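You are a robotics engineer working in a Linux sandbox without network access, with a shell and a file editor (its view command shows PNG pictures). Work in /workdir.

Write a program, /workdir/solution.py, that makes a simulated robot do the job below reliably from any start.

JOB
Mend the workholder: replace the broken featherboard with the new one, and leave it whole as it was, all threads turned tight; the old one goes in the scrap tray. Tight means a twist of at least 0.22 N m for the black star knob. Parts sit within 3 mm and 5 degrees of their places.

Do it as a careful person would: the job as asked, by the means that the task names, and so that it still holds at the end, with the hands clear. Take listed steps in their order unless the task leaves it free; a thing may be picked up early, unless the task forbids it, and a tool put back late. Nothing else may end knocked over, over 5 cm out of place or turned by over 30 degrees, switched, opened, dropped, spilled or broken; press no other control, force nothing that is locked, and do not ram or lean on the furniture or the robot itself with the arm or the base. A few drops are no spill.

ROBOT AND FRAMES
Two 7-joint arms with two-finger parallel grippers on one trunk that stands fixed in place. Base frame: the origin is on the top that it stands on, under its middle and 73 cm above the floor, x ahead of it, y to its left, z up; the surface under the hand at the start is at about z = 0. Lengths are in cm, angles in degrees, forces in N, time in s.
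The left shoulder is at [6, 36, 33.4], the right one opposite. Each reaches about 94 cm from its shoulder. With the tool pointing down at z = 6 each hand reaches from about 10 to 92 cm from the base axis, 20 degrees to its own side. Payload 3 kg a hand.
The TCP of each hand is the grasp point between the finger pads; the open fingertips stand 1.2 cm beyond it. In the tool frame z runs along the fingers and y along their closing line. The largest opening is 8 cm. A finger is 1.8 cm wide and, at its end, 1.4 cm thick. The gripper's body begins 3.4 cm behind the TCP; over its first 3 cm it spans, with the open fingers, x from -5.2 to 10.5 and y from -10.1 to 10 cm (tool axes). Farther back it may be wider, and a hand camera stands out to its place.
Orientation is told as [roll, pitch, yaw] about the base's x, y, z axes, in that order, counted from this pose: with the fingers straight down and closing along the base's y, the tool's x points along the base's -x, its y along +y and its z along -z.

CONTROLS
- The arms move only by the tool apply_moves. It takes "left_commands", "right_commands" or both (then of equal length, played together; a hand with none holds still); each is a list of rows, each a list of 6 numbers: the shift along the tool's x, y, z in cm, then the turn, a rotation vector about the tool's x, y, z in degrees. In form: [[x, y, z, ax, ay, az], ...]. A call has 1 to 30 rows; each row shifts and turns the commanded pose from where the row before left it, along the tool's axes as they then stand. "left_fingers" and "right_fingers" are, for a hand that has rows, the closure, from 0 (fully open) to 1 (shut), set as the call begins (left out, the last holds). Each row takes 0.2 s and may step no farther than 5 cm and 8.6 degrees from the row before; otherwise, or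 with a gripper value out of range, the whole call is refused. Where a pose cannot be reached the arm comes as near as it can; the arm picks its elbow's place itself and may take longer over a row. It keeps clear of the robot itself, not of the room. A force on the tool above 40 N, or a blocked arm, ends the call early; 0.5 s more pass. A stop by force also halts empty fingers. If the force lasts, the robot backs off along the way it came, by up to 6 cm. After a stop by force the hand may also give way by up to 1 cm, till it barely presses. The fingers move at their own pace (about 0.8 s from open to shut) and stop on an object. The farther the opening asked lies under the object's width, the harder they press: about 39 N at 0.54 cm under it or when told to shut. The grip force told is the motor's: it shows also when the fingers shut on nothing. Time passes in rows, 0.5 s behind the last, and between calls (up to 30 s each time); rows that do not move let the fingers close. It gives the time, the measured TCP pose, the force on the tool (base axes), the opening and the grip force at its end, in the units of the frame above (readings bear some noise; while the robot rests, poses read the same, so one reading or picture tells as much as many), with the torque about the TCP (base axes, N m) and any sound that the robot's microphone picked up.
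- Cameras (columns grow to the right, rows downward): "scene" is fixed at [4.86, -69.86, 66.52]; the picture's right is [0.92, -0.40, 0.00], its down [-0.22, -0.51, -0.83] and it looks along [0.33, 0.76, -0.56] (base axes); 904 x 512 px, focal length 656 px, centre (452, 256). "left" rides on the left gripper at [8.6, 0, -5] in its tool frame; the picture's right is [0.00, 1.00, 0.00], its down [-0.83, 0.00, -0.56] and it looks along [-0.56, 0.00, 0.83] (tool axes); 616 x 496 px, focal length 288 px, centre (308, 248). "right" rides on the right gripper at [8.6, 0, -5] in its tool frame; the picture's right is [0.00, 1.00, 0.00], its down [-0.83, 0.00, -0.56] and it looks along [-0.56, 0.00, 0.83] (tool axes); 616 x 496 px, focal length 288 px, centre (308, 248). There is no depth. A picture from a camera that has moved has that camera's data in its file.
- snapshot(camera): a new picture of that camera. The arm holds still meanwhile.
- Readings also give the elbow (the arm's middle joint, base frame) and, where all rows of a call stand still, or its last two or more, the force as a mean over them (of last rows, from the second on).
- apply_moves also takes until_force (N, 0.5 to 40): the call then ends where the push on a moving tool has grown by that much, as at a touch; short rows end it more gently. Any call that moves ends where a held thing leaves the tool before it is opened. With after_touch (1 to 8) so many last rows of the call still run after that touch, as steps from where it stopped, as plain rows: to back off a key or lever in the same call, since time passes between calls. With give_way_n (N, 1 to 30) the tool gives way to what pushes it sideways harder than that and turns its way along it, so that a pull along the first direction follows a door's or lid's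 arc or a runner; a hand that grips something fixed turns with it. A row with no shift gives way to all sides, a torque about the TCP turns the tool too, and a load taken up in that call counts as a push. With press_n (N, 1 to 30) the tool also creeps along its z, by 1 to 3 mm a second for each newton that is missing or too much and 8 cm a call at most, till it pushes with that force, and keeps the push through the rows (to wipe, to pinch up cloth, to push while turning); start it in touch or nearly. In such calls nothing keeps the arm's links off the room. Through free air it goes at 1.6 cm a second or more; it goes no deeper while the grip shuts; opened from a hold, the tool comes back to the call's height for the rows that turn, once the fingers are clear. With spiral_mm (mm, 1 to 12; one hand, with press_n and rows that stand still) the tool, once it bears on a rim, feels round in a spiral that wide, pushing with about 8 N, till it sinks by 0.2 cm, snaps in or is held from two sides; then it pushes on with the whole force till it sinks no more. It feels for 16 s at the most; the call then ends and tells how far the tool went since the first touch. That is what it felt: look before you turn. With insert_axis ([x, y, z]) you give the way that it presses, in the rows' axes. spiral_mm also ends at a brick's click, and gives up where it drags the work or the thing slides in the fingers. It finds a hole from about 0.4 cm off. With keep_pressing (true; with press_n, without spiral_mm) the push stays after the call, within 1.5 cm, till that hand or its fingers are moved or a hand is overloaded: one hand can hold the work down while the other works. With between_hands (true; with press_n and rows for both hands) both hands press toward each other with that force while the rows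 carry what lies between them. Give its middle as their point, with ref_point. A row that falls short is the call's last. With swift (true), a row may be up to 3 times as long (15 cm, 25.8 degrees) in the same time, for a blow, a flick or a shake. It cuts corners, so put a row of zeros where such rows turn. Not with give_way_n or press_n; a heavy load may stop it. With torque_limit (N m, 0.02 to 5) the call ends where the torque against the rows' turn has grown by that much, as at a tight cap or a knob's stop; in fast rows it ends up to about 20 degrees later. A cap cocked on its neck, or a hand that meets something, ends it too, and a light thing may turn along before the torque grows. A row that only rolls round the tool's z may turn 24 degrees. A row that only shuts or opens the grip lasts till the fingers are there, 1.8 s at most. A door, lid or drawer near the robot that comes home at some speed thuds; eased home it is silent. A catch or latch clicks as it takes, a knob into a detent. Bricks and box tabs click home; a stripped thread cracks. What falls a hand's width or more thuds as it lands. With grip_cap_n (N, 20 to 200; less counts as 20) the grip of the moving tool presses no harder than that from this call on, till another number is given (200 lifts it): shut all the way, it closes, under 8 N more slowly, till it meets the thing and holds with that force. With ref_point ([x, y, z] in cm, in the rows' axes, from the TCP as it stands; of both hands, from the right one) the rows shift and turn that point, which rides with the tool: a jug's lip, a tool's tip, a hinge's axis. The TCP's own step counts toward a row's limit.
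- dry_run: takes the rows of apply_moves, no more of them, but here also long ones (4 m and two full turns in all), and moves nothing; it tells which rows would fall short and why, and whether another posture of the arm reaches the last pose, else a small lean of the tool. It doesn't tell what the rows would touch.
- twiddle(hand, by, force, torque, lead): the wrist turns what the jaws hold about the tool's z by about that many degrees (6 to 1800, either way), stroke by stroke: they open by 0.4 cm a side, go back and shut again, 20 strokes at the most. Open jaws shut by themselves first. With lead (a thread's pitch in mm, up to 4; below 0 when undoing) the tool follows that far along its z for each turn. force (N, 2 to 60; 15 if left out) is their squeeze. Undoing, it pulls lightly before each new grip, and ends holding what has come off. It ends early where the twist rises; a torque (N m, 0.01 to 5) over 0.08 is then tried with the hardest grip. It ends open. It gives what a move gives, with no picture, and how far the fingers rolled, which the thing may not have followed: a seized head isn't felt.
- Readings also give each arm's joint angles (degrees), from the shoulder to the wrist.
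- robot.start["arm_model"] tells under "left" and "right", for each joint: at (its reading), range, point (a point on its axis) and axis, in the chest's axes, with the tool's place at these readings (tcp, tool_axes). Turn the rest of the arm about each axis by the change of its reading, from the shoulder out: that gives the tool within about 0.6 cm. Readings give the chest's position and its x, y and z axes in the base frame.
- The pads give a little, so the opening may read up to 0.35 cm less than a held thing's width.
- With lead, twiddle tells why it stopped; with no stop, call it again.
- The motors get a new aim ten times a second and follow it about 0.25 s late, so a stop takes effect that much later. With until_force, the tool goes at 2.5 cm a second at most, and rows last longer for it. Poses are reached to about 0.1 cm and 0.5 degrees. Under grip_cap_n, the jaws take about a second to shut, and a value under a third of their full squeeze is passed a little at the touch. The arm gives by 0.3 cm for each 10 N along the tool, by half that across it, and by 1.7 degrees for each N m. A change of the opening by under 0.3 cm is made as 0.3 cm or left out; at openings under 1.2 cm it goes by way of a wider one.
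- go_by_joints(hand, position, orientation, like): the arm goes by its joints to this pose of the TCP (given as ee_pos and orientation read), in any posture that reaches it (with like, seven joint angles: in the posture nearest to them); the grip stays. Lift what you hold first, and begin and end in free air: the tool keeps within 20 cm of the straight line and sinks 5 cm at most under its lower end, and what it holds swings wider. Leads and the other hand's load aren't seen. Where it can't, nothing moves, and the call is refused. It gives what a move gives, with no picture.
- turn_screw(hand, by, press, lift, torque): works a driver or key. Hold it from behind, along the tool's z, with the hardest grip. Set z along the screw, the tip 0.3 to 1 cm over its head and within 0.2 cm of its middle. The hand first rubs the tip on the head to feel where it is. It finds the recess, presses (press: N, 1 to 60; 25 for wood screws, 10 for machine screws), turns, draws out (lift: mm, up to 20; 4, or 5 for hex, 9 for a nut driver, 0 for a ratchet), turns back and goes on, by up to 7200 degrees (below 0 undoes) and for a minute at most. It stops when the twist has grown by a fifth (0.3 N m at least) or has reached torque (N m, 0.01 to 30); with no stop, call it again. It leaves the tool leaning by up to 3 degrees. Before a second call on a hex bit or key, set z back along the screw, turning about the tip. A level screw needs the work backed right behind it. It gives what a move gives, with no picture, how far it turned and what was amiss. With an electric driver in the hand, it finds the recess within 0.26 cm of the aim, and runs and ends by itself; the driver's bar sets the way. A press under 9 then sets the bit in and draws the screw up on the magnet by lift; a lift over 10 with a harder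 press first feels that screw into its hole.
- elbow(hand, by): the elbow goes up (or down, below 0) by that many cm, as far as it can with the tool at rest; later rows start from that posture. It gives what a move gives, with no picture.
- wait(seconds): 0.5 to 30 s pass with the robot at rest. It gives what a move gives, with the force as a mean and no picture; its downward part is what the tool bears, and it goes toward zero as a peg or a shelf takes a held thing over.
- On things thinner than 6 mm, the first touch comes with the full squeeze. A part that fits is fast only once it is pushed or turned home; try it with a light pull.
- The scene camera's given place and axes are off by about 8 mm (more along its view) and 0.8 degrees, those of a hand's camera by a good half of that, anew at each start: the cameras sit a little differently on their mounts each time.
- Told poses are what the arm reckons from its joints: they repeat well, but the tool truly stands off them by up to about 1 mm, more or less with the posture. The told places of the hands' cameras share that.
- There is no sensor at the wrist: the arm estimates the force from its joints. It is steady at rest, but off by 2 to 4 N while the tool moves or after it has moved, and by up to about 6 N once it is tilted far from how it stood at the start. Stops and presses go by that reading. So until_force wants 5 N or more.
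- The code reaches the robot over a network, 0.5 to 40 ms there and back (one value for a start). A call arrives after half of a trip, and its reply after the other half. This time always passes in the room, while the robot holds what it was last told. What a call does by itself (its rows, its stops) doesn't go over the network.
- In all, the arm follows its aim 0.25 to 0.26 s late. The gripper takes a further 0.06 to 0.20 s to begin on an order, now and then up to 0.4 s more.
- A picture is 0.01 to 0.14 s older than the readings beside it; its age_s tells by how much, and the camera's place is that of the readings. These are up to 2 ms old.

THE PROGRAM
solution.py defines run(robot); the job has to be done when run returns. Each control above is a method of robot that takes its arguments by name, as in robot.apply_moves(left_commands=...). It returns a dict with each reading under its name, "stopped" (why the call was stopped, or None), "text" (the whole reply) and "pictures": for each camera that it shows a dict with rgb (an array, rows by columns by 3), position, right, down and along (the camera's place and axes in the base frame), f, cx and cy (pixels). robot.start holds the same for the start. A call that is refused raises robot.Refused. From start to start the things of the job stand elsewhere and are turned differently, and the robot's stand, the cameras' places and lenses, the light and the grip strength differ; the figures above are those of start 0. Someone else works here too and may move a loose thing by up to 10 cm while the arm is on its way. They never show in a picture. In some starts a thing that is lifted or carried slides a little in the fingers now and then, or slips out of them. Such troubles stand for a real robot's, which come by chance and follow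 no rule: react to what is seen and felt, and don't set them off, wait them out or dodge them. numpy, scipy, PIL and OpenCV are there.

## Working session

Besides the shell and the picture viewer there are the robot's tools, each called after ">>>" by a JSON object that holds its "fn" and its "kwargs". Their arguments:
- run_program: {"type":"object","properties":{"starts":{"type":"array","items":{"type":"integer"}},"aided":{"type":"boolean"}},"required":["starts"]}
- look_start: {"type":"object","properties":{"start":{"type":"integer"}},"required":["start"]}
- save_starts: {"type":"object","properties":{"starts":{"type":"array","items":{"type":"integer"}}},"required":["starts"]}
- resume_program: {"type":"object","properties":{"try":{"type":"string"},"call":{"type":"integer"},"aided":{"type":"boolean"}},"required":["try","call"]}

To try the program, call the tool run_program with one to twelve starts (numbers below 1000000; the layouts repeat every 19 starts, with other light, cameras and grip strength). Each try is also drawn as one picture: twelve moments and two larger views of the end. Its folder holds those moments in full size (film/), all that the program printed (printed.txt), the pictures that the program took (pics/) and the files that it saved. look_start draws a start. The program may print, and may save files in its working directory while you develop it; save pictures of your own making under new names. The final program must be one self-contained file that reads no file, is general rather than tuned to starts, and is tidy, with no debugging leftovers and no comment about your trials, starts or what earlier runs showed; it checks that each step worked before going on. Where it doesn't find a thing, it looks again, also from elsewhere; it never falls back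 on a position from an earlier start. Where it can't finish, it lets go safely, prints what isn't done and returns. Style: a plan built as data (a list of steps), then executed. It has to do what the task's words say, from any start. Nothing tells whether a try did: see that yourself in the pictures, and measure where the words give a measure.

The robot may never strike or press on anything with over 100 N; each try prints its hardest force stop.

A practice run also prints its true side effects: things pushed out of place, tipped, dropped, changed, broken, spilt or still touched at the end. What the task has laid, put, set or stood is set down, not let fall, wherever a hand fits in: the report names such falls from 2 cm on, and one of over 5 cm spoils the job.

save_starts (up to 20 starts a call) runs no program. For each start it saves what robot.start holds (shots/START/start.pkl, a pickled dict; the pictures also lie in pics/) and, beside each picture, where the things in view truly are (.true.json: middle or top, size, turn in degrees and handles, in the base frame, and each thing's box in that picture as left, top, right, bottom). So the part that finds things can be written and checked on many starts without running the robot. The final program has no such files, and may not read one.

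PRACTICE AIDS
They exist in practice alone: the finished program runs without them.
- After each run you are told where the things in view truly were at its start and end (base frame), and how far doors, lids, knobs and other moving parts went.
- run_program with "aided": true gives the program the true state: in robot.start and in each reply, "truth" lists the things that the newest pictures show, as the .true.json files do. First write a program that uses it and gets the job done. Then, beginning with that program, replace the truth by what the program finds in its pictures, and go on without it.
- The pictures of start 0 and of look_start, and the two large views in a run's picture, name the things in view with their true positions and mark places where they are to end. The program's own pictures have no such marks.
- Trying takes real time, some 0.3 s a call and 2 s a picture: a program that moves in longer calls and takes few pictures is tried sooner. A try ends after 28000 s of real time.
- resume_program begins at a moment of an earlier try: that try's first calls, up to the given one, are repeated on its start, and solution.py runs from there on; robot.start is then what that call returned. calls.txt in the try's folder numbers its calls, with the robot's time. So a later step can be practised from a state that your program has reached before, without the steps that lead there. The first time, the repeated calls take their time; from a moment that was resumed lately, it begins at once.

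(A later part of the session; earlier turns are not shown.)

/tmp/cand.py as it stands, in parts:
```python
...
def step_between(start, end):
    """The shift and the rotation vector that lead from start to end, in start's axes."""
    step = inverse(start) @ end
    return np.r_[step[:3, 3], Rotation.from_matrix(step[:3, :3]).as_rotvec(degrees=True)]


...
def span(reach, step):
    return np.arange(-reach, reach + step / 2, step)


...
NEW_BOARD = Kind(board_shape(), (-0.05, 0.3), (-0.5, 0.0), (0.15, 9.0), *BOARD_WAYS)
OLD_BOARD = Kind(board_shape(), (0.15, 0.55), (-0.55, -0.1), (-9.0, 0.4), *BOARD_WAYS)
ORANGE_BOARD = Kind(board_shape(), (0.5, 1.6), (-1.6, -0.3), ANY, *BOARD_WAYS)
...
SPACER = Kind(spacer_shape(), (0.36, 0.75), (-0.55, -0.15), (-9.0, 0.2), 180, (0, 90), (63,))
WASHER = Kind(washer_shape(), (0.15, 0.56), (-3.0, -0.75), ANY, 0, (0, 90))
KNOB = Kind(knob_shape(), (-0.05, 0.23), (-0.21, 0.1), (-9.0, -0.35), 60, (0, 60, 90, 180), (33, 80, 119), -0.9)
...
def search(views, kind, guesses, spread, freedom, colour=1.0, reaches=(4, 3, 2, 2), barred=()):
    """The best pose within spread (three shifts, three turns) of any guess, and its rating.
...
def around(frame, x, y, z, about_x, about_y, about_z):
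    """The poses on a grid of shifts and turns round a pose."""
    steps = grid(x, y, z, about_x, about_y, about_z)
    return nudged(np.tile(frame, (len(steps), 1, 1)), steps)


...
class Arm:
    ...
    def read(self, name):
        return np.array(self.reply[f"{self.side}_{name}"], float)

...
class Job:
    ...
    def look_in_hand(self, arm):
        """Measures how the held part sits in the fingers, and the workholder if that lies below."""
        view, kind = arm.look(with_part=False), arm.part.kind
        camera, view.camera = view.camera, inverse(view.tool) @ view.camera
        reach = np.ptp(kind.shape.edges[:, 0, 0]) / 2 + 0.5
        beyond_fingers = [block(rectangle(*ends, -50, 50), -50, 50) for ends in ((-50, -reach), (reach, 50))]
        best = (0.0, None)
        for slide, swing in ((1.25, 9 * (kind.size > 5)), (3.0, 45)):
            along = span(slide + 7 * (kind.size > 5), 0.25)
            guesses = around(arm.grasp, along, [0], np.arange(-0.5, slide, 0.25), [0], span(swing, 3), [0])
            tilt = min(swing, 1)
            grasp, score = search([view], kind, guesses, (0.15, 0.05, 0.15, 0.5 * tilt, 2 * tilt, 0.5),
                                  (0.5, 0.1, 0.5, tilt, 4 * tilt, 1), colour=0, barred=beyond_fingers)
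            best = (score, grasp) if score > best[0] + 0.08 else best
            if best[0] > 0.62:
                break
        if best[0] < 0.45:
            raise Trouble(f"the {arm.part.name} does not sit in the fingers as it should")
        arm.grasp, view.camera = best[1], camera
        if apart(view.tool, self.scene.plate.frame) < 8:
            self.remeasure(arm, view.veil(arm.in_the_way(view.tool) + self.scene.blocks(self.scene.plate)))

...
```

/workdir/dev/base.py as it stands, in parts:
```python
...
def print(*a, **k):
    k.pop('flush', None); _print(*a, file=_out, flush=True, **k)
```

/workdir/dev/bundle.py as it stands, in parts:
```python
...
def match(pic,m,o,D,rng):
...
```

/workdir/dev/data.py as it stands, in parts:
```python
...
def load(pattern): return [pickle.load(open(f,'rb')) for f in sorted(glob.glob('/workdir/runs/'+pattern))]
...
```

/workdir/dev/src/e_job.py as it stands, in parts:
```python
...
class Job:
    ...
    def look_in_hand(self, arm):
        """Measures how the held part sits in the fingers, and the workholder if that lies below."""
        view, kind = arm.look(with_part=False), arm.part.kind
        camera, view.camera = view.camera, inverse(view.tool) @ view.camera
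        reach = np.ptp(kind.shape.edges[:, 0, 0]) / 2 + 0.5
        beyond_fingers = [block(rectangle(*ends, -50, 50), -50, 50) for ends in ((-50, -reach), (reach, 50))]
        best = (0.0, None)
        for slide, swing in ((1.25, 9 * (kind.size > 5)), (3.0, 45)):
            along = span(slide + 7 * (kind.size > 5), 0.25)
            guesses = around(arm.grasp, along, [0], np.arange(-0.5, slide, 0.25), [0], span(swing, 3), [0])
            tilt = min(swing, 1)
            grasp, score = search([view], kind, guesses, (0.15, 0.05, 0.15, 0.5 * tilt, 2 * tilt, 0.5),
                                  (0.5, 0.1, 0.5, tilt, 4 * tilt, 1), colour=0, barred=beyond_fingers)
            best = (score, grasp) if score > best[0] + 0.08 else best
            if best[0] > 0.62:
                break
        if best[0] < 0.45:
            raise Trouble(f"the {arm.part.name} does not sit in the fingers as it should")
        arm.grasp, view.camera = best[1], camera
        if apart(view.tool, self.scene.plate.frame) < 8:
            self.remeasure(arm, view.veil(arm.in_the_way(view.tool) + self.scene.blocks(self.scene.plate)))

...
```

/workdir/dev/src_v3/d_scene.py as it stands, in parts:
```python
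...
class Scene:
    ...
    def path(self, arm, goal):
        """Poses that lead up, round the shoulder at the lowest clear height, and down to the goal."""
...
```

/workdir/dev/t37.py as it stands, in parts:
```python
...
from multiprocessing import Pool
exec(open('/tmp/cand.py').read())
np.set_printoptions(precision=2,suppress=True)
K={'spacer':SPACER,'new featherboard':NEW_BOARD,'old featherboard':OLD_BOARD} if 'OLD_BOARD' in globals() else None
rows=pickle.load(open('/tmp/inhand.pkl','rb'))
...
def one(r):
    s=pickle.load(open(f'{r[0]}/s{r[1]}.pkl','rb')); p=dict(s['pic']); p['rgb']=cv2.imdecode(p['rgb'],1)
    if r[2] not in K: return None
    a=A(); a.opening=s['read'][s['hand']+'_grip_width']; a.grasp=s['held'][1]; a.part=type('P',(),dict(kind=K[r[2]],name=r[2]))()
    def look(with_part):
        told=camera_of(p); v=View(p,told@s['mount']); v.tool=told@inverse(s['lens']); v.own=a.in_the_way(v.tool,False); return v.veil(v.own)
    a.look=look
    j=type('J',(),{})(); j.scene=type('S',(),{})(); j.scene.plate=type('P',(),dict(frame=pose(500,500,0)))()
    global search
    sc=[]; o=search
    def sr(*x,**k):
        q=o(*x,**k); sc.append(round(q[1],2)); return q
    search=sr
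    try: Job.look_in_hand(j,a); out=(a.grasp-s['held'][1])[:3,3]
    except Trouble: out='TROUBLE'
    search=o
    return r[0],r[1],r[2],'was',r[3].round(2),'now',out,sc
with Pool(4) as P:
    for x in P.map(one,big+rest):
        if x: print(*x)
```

View /tmp/m.png

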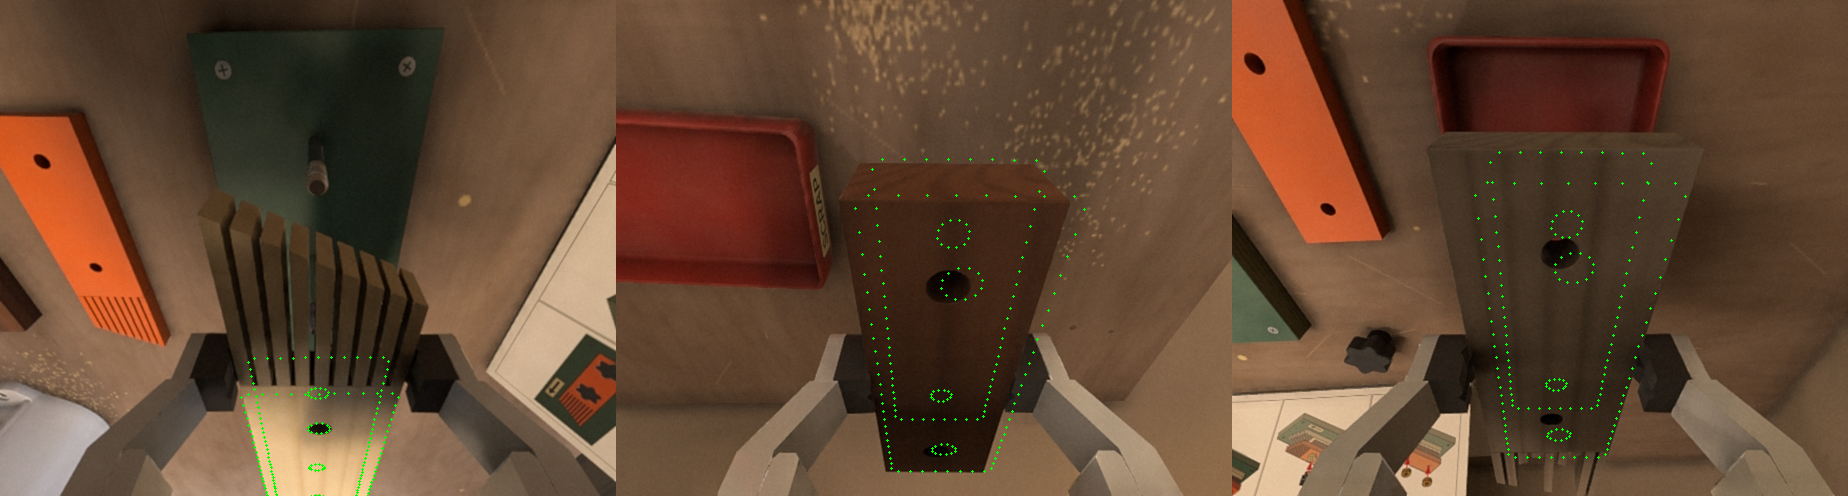

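```bash
cd /workdir && python3 - <<'E'
p='dev/src/e_job.py'; s=open(p).read()
a="""            along = span(slide + 7 * (kind.size > 5), 0.25)
            guesses = around(arm.grasp, along, [0], np.arange(-0.5, slide, 0.25), [0], span(swing, 3), [0])
"""
b="""            along, deep = span(slide + 7 * (kind.size > 5), 0.25), np.arange(-0.5, slide, 0.25)
            guesses = around(arm.grasp, along, across, deep, [0], span(swing, 3), [0])
"""
assert a in s; s=s.replace(a,b)
a="for slide, swing in ((1.25, 9 * (kind.size > 5)), (3.0, 45)):"
b="for slide, swing, across in ((1.25, 9 * (kind.size > 5), (-0.2, 0, 0.2)), (3.0, 45, (0,))):"
assert a in s; s=s.replace(a,b)
open(p,'w').write(s)
E
cat dev/src/[a-z]_*.py > /tmp/cand.py
python3 - <<'E'
s=open('/workdir/dev/t37.py').read()
s=s.replace("K={'spacer':SPACER,'new featherboard':NEW_BOARD,'old featherboard':OLD_BOARD} if 'OLD_BOARD' in globals() else None","K={'spacer':SPACER,'new featherboard':NEW_BOARD,'broken featherboard':OLD_BOARD,'orange featherboard':ORANGE_BOARD}\nfor r in pickle.load(open('/tmp/inhand.pkl','rb')):\n    if 'knob' in r[2]: K[r[2]]=KNOB\n    if 'washer' in r[2]: K[r[2]]=WASHER\nimport time")
s=s.replace(",30)",",60)").replace("Pool(4)","Pool(2)").replace("    search=sr\n","    search=sr; t=time.process_time()\n").replace("out,sc\n","out,sc,round(time.process_time()-t,1)\n")
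open('/workdir/dev/t37.py','w').write(s)
E
time timeout 400 python3 dev/t37.py
```

```text
runs/022_start0 008 rear knob was [0.43 0.   2.83] now [ 1.99 -0.03  3.24] [0.37, 0.56] 3.5
runs/022_start10 076 new featherboard was [-8.09  0.01  0.01] now [-6.34 -0.05  1.64] [0.6, 0.77] 4.5
runs/025_start68 022 front knob was [ 1.24 -0.13  2.18] now [-0.12 -0.14  0.05] [0.61, 0.6] 2.5
runs/025_start68 056 orange featherboard was [ 7.97 -0.12  0.04] now [ 0.03 -0.21 -0.03] [0.88] 3.2
runs/036_start121 067 rear knob was [-0.02  0.03  1.41] now [-0.04  0.02  1.41] [0.68] 2.1
runs/038_start199 025 spacer was [-9.97 -0.04  1.37] now [-0.08 -0.28  0.01] [0.91] 2.5
runs/038_start199 034 broken featherboard was [-7.95 -0.18  0.54] now [-0.05 -0.27 -0.  ] [0.74] 3.0
runs/038_start199 036 broken featherboard was [ 7.89 -0.09 -0.54] now [ 7.9  -0.09 -0.55] [0.81] 2.4
runs/042_start10 019 new featherboard was [ 1.7  -0.07 -0.1 ] now [-0.28 -0.05 -0.1 ] [0.81] 2.4
runs/036_start159 019 spacer was [-0.01  0.14  0.02] now [-0.01  0.13  0.01] [0.9] 3.4
runs/041_start317 025 spacer was [-0.16 -0.01  0.  ] now [-0.17 -0.01 -0.  ] [0.95] 3.1
runs/036_start121 031 spacer was [0.11 0.05 0.03] now [0.11 0.05 0.03] [0.9] 3.3
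runs/037_start202 011 front knob was [-0.17 -0.02  0.15] now [-0.18 -0.01  0.15] [0.67] 2.5
runs/036_start140 013 rear washer was [-0.03  0.08 -0.06] now [-0.03  0.09 -0.06] [0.78] 2.5
runs/038_start93 009 rear knob was [0.01 0.04 0.11] now [0.07 0.09 0.08] [0.64] 2.5
runs/038_start212 051 front washer was [ 0.07 -0.05 -0.07] now [ 0.06 -0.04 -0.07] [0.72] 2.7
runs/038_start217 017 orange featherboard was [0.   0.07 0.  ] now [-0.    0.07 -0.01] [0.93] 2.7
runs/038_start199 050 front washer was [ 0.35  0.02 -0.08] now [ 0.35  0.02 -0.08] [0.91] 2.1
runs/037_start193 047 front knob was [-0.02  0.03  0.01] now [-0.02  0.03  0.01] [0.83] 2.2
runs/036_start135 035 spacer was [ 0.04  0.08 -0.03] now [ 0.04  0.08 -0.03] [0.94] 2.5
runs/038_start235 022 broken featherboard was [-0.13 -0.07  0.01] now [-0.12 -0.08  0.01] [0.92] 2.7
runs/036_start112 046 rear knob was [ 0.21 -0.08 -0.03] now [ 0.19 -0.08 -0.03] [0.76] 2.1
runs/038_start201 032 new featherboard was [-0.22  0.04  0.07] now [-0.22  0.03  0.07] [0.94] 2.4
runs/038_start211 027 broken featherboard was [-0.21 -0.   -0.01] now [-0.2  -0.   -0.01] [0.83] 2.4
runs/036_start102 013 rear washer was [-0.14 -0.15  0.01] now [-0.13 -0.15  0.  ] [0.79] 1.8
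runs/038_start212 028 broken featherboard was [ 0.06  0.02 -0.02] now [ 0.05  0.02 -0.02] [0.8] 2.5
runs/037_start202 040 rear washer was [-0.2  -0.06  0.02] now [-0.19 -0.06  0.02] [0.72] 2.4
runs/037_start199 022 orange featherboard was [ 0.15  0.1  -0.01] now [ 0.15  0.09 -0.01] [0.92] 2.6
runs/042_start13 017 new featherboard was [ 0.05 -0.11 -0.03] now [ 0.04 -0.11 -0.03] [0.84] 2.5
runs/036_start139 009 rear knob was [-0.15  0.05 -0.01] now [-0.14  0.05 -0.  ] [0.64] 2.0
runs/037_start216 022 broken featherboard was [-0.17 -0.01  0.01] now [-0.17 -0.01  0.01] [0.87] 2.6
runs/036_start116 011 front knob was [-0.06 -0.21  0.09] now [-0.05 -0.21  0.08] [0.73] 2.0
runs/036_start112 026 new featherboard was [ 0.06 -0.06 -0.05] now [ 0.06 -0.06 -0.05] [0.88] 2.5
runs/036_start112 037 front washer was [ 0.11 -0.02 -0.06] now [ 0.11 -0.02 -0.06] [0.86] 2.4
runs/041_start311 009 rear knob was [ 0.15 -0.    0.03] now [ 0.14 -0.    0.03] [0.72] 2.2
runs/036_start102 032 orange featherboard was [ 0.05 -0.2   0.01] now [ 0.05 -0.19  0.  ] [0.94] 2.3
runs/038_start199 056 front knob was [0.25 0.03 0.02] now [0.27 0.04 0.01] [0.66] 2.5
runs/037_start194 025 spacer was [ 0.05  0.05 -0.  ] now [ 0.06  0.04 -0.01] [0.89] 2.7
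runs/038_start206 040 orange featherboard was [-0.09  0.11  0.04] now [-0.09  0.11  0.04] [0.93] 2.6
runs/041_start301 030 orange featherboard was [-0.05  0.15 -0.02] now [-0.05  0.15 -0.02] [0.95] 2.8
runs/037_start194 047 rear washer was [-0.15  0.03 -0.02] now [-0.17  0.03 -0.01] [0.88] 2.0
runs/038_start211 044 rear washer was [ 0.07 -0.08 -0.07] now [ 0.07 -0.08 -0.07] [0.83] 2.4
runs/041_start313 028 orange featherboard was [-0.04  0.04  0.03] now [-0.04  0.04  0.03] [0.96] 2.7
runs/037_start199 035 spacer was [-0.15 -0.18  0.01] now [-0.15 -0.18  0.01] [0.95] 3.0
runs/038_start120 017 orange featherboard was [-0.05  0.12 -0.  ] now [-0.05  0.12 -0.  ] [0.93] 2.8
runs/037_start199 028 broken featherboard was [-0.1  -0.21  0.02] now [-0.1  -0.21  0.02] [0.77] 2.6
runs/037_start194 036 spacer was [-0.02  0.1   0.05] now [-0.01  0.09  0.05] [0.95] 2.7
runs/038_start214 022 broken featherboard was [ 0.01 -0.08  0.01] now [ 0.01 -0.07  0.01] [0.89] 3.2
runs/037_start205 030 new featherboard was [-0.11 -0.18 -0.  ] now [-0.11 -0.18 -0.  ] [0.89] 3.2
runs/038_start206 017 orange featherboard was [-0.06  0.09  0.06] now [-0.06  0.09  0.06] [0.9] 3.2
runs/041_start315 011 rear knob was [-0.14  0.06  0.13] now [-0.14  0.09  0.13] [0.68] 2.0
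runs/036_start135 051 rear knob was [ 0.04  0.02 -0.03] now [ 0.04  0.02 -0.03] [0.71] 2.1
runs/037_start192 013 rear washer was [ 0.3  -0.09 -0.06] now [ 0.3  -0.09 -0.05] [0.91] 2.1
runs/037_start205 068 rear knob was [0.07 0.27 0.01] now [0.07 0.27 0.01] [0.67] 2.7
runs/036_start140 019 spacer was [0.01 0.13 0.04] now [0.   0.13 0.04] [0.89] 2.5
runs/037_start93 026 new featherboard was [ 0.04  0.1  -0.01] now [ 0.04  0.11 -0.01] [0.86] 2.9
runs/038_start93 019 spacer was [-0.14  0.11  0.04] now [-0.14  0.11  0.04] [0.9] 3.3
runs/038_start93 040 rear washer was [ 0.01  0.1  -0.05] now [ 0.01  0.1  -0.05] [0.83] 2.0
runs/037_start192 030 broken featherboard was [-0.12 -0.12 -0.02] now [-0.12 -0.11 -0.02] [0.85] 3.2
runs/037_start206 027 broken featherboard was [-0.18 -0.13  0.02] now [-0.18 -0.14  0.02] [0.92] 2.5
runs/037_start205 015 front knob was [-0.47  0.07 -0.02] now TROUBLE [0.38, 0.45] 2.2
runs/042_start10 019 new featherboard was [ 1.7  -0.07 -0.1 ] now [-0.28 -0.05 -0.1 ] [0.81] 2.6
runs/038_start93 017 orange featherboard was [-0.08  0.16  0.15] now [-0.08  0.16  0.15] [0.91] 2.7
runs/038_start93 034 orange featherboard was [-0.05  0.13  0.04] now [-0.05  0.12  0.04] [0.88] 3.0
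runs/038_start201 040 orange featherboard was [0.07 0.02 0.  ] now [ 0.06  0.01 -0.  ] [0.95] 2.8
runs/042_start12 017 new featherboard was [ 0.01  0.11 -0.07] now [ 0.01  0.11 -0.07] [0.87] 3.2
runs/036_start116 019 spacer was [-0.21 -0.08  0.35] now [-0.21 -0.07  0.35] [0.94] 3.2
runs/038_start217 045 front knob was [-0.   -0.01  0.01] now [-0.   -0.01  0.01] [0.79] 2.5
runs/037_start201 015 front washer was [ 0.03  0.06 -0.07] now [ 0.03  0.06 -0.07] [0.81] 2.4
real	1m36.527s
user	2m56.663s
sys	0m7.465s
```

```bash
cd /workdir && grep -n "snap s015" -B3 -A10 runs/037_start205/log.txt | cut -c1-200; python3 - <<'E'
import pickle,cv2,numpy as np
s=pickle.load(open('runs/037_start205/s015.pkl','rb')); print(s['held'], (s['lens']@s['mount'])[:3,3])
cv2.imwrite('/tmp/m.png',cv2.imdecode(s['pic']['rgb'],1)[...,::-1])
E
grep -n "look_in_hand(arm)" -B14 -A8 /tmp/cand.py
```

```text
199-    #147 apply_m l {'commands': 5, 'until_force': 8.0} t327.7 [40.36, 21.4, 11.13] [-0.1, 0.0, 52.3] F [-0.6, 1.1, -1.3] Mz 0.15 w 3.98 q [11.0, -1.0, 12.0, 161.0, 1.0, 20.0, 75.0] 
200-    #148 apply_m l {'commands': 5, 'until_force': 25.0} t329.2 [40.32, 21.41, 13.55] [-0.1, 0.0, 52.4] F [0.4, 1.2, -0.3] Mz 0.15 w 3.98 q [12.0, -6.0, 12.0, 161.0, 3.0, 25.0, 73.0] 
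201-    #149 go_by_j l {'position': [40.48, 64.52, 13.5], 'like': [-40.0, 4.0, 0.0, 148.0, 0.0, 28.0, 51.0]} t331.6 [40.47, 64.53, 13.53] [-0.2, 0.0, 90.5] F [-0.7, 0.8, -0.8] Mz 0.16 w 3.98 q [-36.0,
202:    #150 snap s015
203-      T black star knob 40.4 64.5 12.7 161.0 1
204-      search ([0.25, 0.0, 2.16], -1.7, 179.8) 0.37
205-      search ([-0.36, 0.11, 2.19], 0.9, 149.1) 0.45
206-  > look_in_hand left ([-0.36, 0.11, 2.19], [47.8, 1.6, 173.0], 30.9) cpu 2.9
207-    #151 go_by_j l {'position': [38.59, 62.99, 13.5], 'like': [-17.0, 1.0, -22.0, 154.0, -72.0, 25.0, 118.0]} t338.6 [38.59, 62.92, 13.51] [0.9, -31.0, 90.1] F [-3.2, 1.4, -0.2] Mz -0.01 w 3.95 q 
208-    #152 apply_m l {'commands': 1} t339.3 [38.59, 62.92, 13.5] [0.8, -31.0, 90.2] F [-3.2, 1.4, -0.2] Mz -0.01 w 3.95 q [55.0, 25.0, -88.0, 160.0, -30.0, 4.0, 91.0] 
209-    #153 apply_m l {'commands': 6} t341.1 [38.63, 62.99, 5.19] [0.8, -31.0, 90.2] F [-2.3, 0.3, 3.2] Mz 0.13 w 3.95 q [32.0, 39.0, -61.0, 156.0, -26.0, -10.0, 97.0] 
210-    #154 apply_m l {'commands': 6, 'until_force': 9.0} t342.8 [38.5, 63.03, 2.45] [0.9, -31.0, 90.2] F [-0.5, 0.3, 1.5] Mz 0.31 w 3.95 q [28.0, 45.0, -56.0, 154.0, -24.0, -13.0, 99.0] 
211-    #155 apply_m l {'commands': 9, 'until_force': 6.0} t343.8 [38.5, 63.03, 2.33] [0.9, -31.0, 90.2] F [-0.1, 1.3, 1.1] Mz 0.23 w 3.95 q [28.0, 45.0, -56.0, 154.0, -24.0, -13.0, 99.0] STOP stopped
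212-    #156 apply_m l {'commands': 1, 'fingers': 0.34} t344.8 [38.49, 63.03, 2.33] [0.9, -31.0, 90.1] F [-0.3, 1.5, 0.5] Mz 0.24 w 5.25 q [28.0, 45.0, -56.0, 154.0, -24.0, -13.0, 99.0] 
('front knob', array([[ 9.99954720e-01,  9.35480436e-03, -1.74532837e-03,
         1.13836045e-01],
       [ 9.34866954e-03, -9.99950208e-01, -3.49064610e-03,
         4.30180573e-02],
       [-1.77789577e-03,  3.47417154e-03, -9.99992385e-01,
         2.20848742e+00],
       [ 0.00000000e+00,  0.00000000e+00,  0.00000000e+00,
         1.00000000e+00]])) [ 8.79371606  0.10162224 -4.94864342]
1750-            raise Trouble(f"nothing bears the {part.name}")
1751-        part.frame, arm.part = frame, None
1752-        self.back_off(arm, play)
1753-
1754-    def bring_over(self, arm, target, places):
1755-        """Carries the held part to above the best of the places, and looks how it is held; gives that place."""
1756-        for measured in (False, True):
1757-            place = self.scene.berth(arm, arm.part, arm.grasp, target, places)[1]
1758-            if place is None:
1759-                raise Trouble(f"the {arm.part.name} cannot go to the {target} as it is held")
1760-            if not measured or np.linalg.norm(step_between(hovering(place @ inverse(arm.grasp)), arm.aim)) > 6:
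1761-                self.travel(arm, hovering(place @ inverse(arm.grasp)))
1762-            if not measured:
1763-                plate = self.scene.plate.frame
1764:                self.look_in_hand(arm)
1765-                drift = self.scene.plate.frame @ inverse(plate) if target == "studs" else np.eye(4)
1766-                places = by_cost((cost + np.abs(frame - place).sum(), drift @ frame) for cost, frame in places)
1767-        return place
1768-
1769-    def set_down(self, arm, target, places):
1770-        """Lowers the held part on to one of the places till it touches, and lets go."""
1771-        part = arm.part
1772-        place = self.bring_over(arm, target, places)
```

View /tmp/m.png

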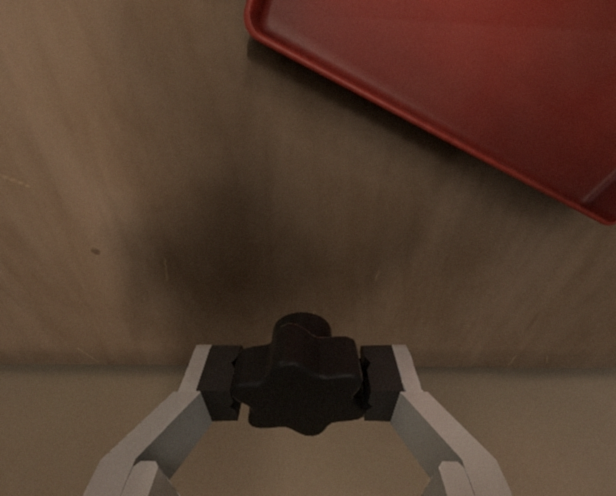

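```bash
cd /workdir && python3 - <<'E'
import re,glob,pickle,os,collections
out=[]
for d in sorted(glob.glob('runs/03[5-9]_start*')+glob.glob('runs/04*_start*')):
    if not os.path.exists(d+'/log.txt'): continue
    n=None; sc=[]
    for l in open(d+'/log.txt'):
        m=re.search(r'snap s(\d+)',l)
        if m: n=m[1]; sc=[]
        m=re.match(r'      search .* ([\d.]+)$',l)
        if m: sc.append(float(m[1]))
        if l.startswith('  > look_in_hand') or 'TROUBLE in look_in_hand' in l:
            s=pickle.load(open(f'{d}/s{n}.pkl','rb')); out.append((d,n,s['held'][0],sc[:2],l.strip()[-50:]))
k=[o for o in out if 'knob' in o[2]]
print(len(out),len(k),sum(o[3][0]<0.62 for o in k))
for o in out:
    if max(o[3])<0.58 or (len(o[3])>1 and o[3][0]<=0.62 and o[3][1]>o[3][0]+0.08): print(*o)
pickle.dump([o for o in k if o[3][0]<0.6],open('/tmp/weak.pkl','wb'))
E
```

```text
621 171 16
runs/036_start121 057 rear washer [0.58, 0.93] , 0.04, 1.92], [-38.4, -49.9, 68.3], 58.8) cpu 3.0
runs/036_start135 048 front knob [0.54, 0.72] .37, 0.05, 2.22], [8.2, -1.2, 179.7], 5.3) cpu 2.6
runs/036_start178 009 rear knob [0.49, 0.72] 11, -0.05, 2.14], [-4.4, 2.4, 179.4], 3.2) cpu 3.0
runs/036_start178 054 front knob [0.6, 0.73] .31, 0.02, 2.28], [-0.5, 2.1, -59.7], 2.1) cpu 3.2
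runs/037_start120 011 front knob [0.34, 0.4] ront knob does not sit in the fingers as it should
runs/037_start120 012 front knob [0.35, 0.4] ront knob does not sit in the fingers as it should
runs/037_start199 016 front knob [0.41, 0.75] .16, 0.13, 2.26], [9.5, -2.4, 178.1], 6.3) cpu 2.7
runs/037_start199 028 broken featherboard [0.5, 0.77] 07, -0.13, 2.16], [-0.2, -0.2, -0.1], 0.3) cpu 3.8
runs/037_start203 049 front knob [0.58, 0.66] 19, 0.08, 2.33], [0.1, -0.1, -119.5], 0.1) cpu 3.3
runs/037_start203 052 rear knob [0.61, 0.72] -0.11, 0.1, 2.21], [2.2, 1.0, 179.3], 1.5) cpu 3.1
runs/037_start205 009 rear knob [0.43, 0.48] rear knob does not sit in the fingers as it should
runs/037_start205 010 rear knob [0.42, 0.48] rear knob does not sit in the fingers as it should
runs/037_start205 015 front knob [0.37, 0.45] 36, 0.11, 2.19], [47.8, 1.6, 173.0], 30.9) cpu 2.9
runs/038_start194 009 rear knob [0.57, 0.66] 18, 0.13, 2.22], [-3.7, -2.7, 176.7], 3.0) cpu 3.5
runs/038_start199 025 spacer [0.48, 0.88] 9.98, 0.1, 2.98], [0.5, 17.9, -0.6], 17.9) cpu 3.8
runs/038_start199 034 broken featherboard [0.48, 0.51] -7.93, -0.06, 2.66], [0.8, 7.5, 0.9], 7.5) cpu 3.3
runs/038_start212 011 front knob [0.4, 0.51] 3, -0.11, 2.04], [46.1, 3.6, 173.8], 29.8) cpu 3.1
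runs/038_start217 009 rear knob [0.61, 0.72] .0, 0.06, 2.23], [5.8, -1.1, -179.8], 3.8) cpu 2.7
runs/042_start5 013 new featherboard [0.43, 0.92] 0.4, 0.1, 0.3], [0.4, 170.5, -0.6], 170.5) cpu 3.1
```

```bash
cd /workdir && cp dev/src/e_job.py /tmp/e_job_noyaw.py && python3 - <<'E'
s=open('/tmp/cand.py').read()
a="span(swing, 3), [0])\n            tilt"
assert a in s
open('/tmp/cand2.py','w').write(s.replace(a,"span(swing, 3), span(24 * (kind is KNOB and not swing), 4))\n            tilt"))
t=open('/workdir/dev/t37.py').read()
t=t.replace("open('/tmp/cand.py')","open(sys.argv[1])").replace("big+rest","[(o[0],o[1],o[2],np.array(o[3])) for o in pickle.load(open('/tmp/weak.pkl','rb'))]").replace("out=(a.grasp-s['held'][1])[:3,3]","out=step_between(s['held'][1],a.grasp)")
open('/workdir/dev/t39.py','w').write(t)
E
python3 dev/t39.py /tmp/cand.py; echo; python3 dev/t39.py /tmp/cand2.py
```

```text
runs/036_start135 048 front knob was [0.54 0.72] now [ 0.22 -0.03 -0.01 -0.76 -5.15 -0.04] [0.55, 0.72] 3.6
runs/036_start178 009 rear knob was [0.49 0.72] now [-0.05  0.12  0.11  1.74  3.    0.02] [0.5, 0.72] 3.3
runs/037_start120 011 front knob was [0.34 0.4 ] now TROUBLE [0.34, 0.41] 3.5
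runs/037_start120 012 front knob was [0.35 0.4 ] now TROUBLE [0.34, 0.43] 3.1
runs/037_start199 016 front knob was [0.41 0.75] now [ 0.47 -0.21  0.05 -1.91 -6.31 -1.4 ] [0.43, 0.75] 3.1
runs/037_start203 009 rear knob was [0.59 0.6 ] now [-0.04 -0.13 -0.1  -0.    0.    0.79] [0.58, 0.61] 3.4
runs/037_start203 049 front knob was [0.58 0.66] now [-0.25  0.08 -0.12  0.   -0.   -0.63] [0.62, 0.66] 3.2
runs/037_start205 009 rear knob was [0.43 0.48] now TROUBLE [0.45, 0.51] 3.2
runs/037_start205 010 rear knob was [0.42 0.48] now [-0.34  0.26 -0.09  0.01 -0.    0.84] [0.47, 0.48] 3.3
runs/037_start205 015 front knob was [0.37 0.45] now TROUBLE [0.38, 0.45] 3.1
runs/038_start194 009 rear knob was [0.57 0.66] now [-0.07 -0.02  0.06 -1.49  2.57 -3.02] [0.52, 0.66] 3.3
runs/038_start212 011 front knob was [0.4  0.51] now [ -0.31   0.07   0.27   2.92 -29.59   0.03] [0.43, 0.51] 3.6
runs/041_start318 009 rear knob was [0.55 0.6 ] now [-0.06  0.05 -0.02 -0.    0.    0.81] [0.58, 0.6] 3.5

runs/036_start135 048 front knob was [0.54 0.72] now [ 0.22 -0.03 -0.01 -0.76 -5.15 -0.04] [0.54, 0.72] 3.8
runs/036_start178 009 rear knob was [0.49 0.72] now [-0.05  0.12  0.11  1.74  3.    0.02] [0.47, 0.72] 3.3
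runs/037_start120 011 front knob was [0.34 0.4 ] now [-0.1  -0.   -0.15  0.   -0.05 14.6 ] [0.76] 2.9
runs/037_start120 012 front knob was [0.35 0.4 ] now [-0.1  -0.   -0.15  0.   -0.05 14.46] [0.78] 2.9
runs/037_start199 016 front knob was [0.41 0.75] now [ 0.47 -0.21  0.05 -1.91 -6.31 -1.4 ] [0.51, 0.75] 3.5
runs/037_start203 009 rear knob was [0.59 0.6 ] now [-0.13 -0.13 -0.14 -0.01  0.    2.65] [0.6, 0.61] 3.4
runs/037_start203 049 front knob was [0.58 0.66] now [-0.22  0.06 -0.1   0.   -0.   -2.39] [0.63] 2.8
runs/037_start205 009 rear knob was [0.43 0.48] now [ 0.13  0.25  0.17  0.06 -0.02  9.05] [0.56, 0.51] 3.1
runs/037_start205 010 rear knob was [0.42 0.48] now [ 0.11  0.24  0.14  0.06 -0.01  8.29] [0.55, 0.48] 3.4
runs/037_start205 015 front knob was [0.37 0.45] now [-0.08  0.19 -0.02  0.02 -0.04 11.42] [0.73] 2.6
runs/038_start194 009 rear knob was [0.57 0.66] now [ 0.08  0.01  0.13 -0.03  0.04 -7.63] [0.64] 2.9
runs/038_start212 011 front knob was [0.4  0.51] now [ 0.07 -0.01  0.09  0.   -0.1  11.97] [0.8] 2.7
runs/041_start318 009 rear knob was [0.55 0.6 ] now [-0.04  0.05 -0.01 -0.    0.    2.37] [0.56, 0.6] 3.3
```

```bash
cd /workdir && python3 - <<'E'
p='dev/src/e_job.py'; s=open(p).read()
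a=s[s.index("        best = (0.0, None)\n        for slide, swing, across"):s.index("            tilt = min(swing, 1)\n")]
b="""        best, long = (0.0, None), kind.size > 5
        for slide, across, swing, spin in ((1.25, 0.2, 9 * long, 24 * (kind is KNOB)), (3.0, 0, 45, 0)):
            guesses = around(arm.grasp, span(slide + 7 * long, 0.25), span(across, 0.2), np.arange(-0.5, slide, 0.25),
                             [0], span(swing, 3), span(spin, 4))
"""
s=s.replace(a,b); open(p,'w').write(s)
E
dev/build.sh final && cp solution.py dev/final_v4.py && cp -r dev/src dev/src_v11 && diff dev/final_v3.py solution.py; awk 'length>120' solution.py | wc -l; grep -n "^def span" -A4 solution.py; python3 -c "
exec(open('solution.py').read()); print(span(0.2,0.2),span(0,0.2),span(24,4),span(0,4))"; python3 dev/t39.py solution.py; grep -n "open(\|pickle\|truth" solution.py
```

```text
2065 solution.py
941c941
<         """The blocks of the fingers and of what they hold, as far as they hide things from the camera."""
---
>         """The blocks of the gripper and of what it holds, as far as they hide things from the camera."""
943c943
<                   for side in (-1, 1)]
---
>                   for side in (-1, 1)] + [block(rectangle(-2.3, 2.3, -14, 14), -10, -3.4)]
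1661,1664c1661,1666
<         best = (0.0, None)
<         for slide, swing in ((1.25, 9 * (kind.size > 5)), (3.0, 45)):
<             along = span(slide + 7 * (kind.size > 5), 0.25)
<             guesses = around(arm.grasp, along, [0], np.arange(-0.5, slide, 0.25), [0], span(swing, 3), [0])
---
>         reach = np.ptp(kind.shape.edges[:, 0, 0]) / 2 + 0.5
>         beyond_fingers = [block(rectangle(*ends, -50, 50), -50, 50) for ends in ((-50, -reach), (reach, 50))]
>         best, long = (0.0, None), kind.size > 5
>         for slide, across, swing, spin in ((1.25, 0.2, 9 * long, 24 * (kind is KNOB)), (3.0, 0, 45, 0)):
>             guesses = around(arm.grasp, span(slide + 7 * long, 0.25), span(across, 0.2), np.arange(-0.5, slide, 0.25),
>                              [0], span(swing, 3), span(spin, 4))
1667c1669
<                                   (0.5, 0.1, 0.5, tilt, 4 * tilt, 1), colour=0)
---
>                                   (0.5, 0.1, 0.5, tilt, 4 * tilt, 1), colour=0, barred=beyond_fingers)
0
66:def span(reach, step):
67-    return np.arange(-reach, reach + step / 2, step)
68-
69-
70-def disc(centre, radius, step):
[-0.2  0.   0.2] [0.] [-24. -20. -16. -12.  -8.  -4.   0.   4.   8.  12.  16.  20.  24.] [0.]
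runs/036_start135 048 front knob was [0.54 0.72] now [ 0.22 -0.03 -0.01 -0.76 -5.15 -0.04] [0.54, 0.72] 3.2
runs/036_start178 009 rear knob was [0.49 0.72] now [-0.05  0.12  0.11  1.74  3.    0.02] [0.47, 0.72] 3.0
runs/037_start120 011 front knob was [0.34 0.4 ] now [-0.1  -0.   -0.15  0.   -0.05 14.6 ] [0.76] 2.6
runs/037_start120 012 front knob was [0.35 0.4 ] now [-0.1  -0.   -0.15  0.   -0.05 14.46] [0.78] 2.7
runs/037_start199 016 front knob was [0.41 0.75] now [ 0.47 -0.21  0.05 -1.91 -6.31 -1.4 ] [0.51, 0.75] 3.3
runs/037_start203 009 rear knob was [0.59 0.6 ] now [-0.13 -0.13 -0.14 -0.01  0.    2.65] [0.6, 0.61] 3.1
runs/037_start203 049 front knob was [0.58 0.66] now [-0.22  0.06 -0.1   0.   -0.   -2.39] [0.63] 2.7
runs/037_start205 009 rear knob was [0.43 0.48] now [ 0.13  0.25  0.17  0.06 -0.02  9.05] [0.56, 0.51] 3.1
runs/037_start205 010 rear knob was [0.42 0.48] now [ 0.11  0.24  0.14  0.06 -0.01  8.29] [0.55, 0.48] 3.1
runs/037_start205 015 front knob was [0.37 0.45] now [-0.08  0.19 -0.02  0.02 -0.04 11.42] [0.73] 2.7
runs/038_start194 009 rear knob was [0.57 0.66] now [ 0.08  0.01  0.13 -0.03  0.04 -7.63] [0.64] 2.7
runs/038_start212 011 front knob was [0.4  0.51] now [ 0.07 -0.01  0.09  0.   -0.1  11.97] [0.8] 2.9
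runs/041_start318 009 rear knob was [0.55 0.6 ] now [-0.04  0.05 -0.01 -0.    0.    2.37] [0.56, 0.6] 3.2
```

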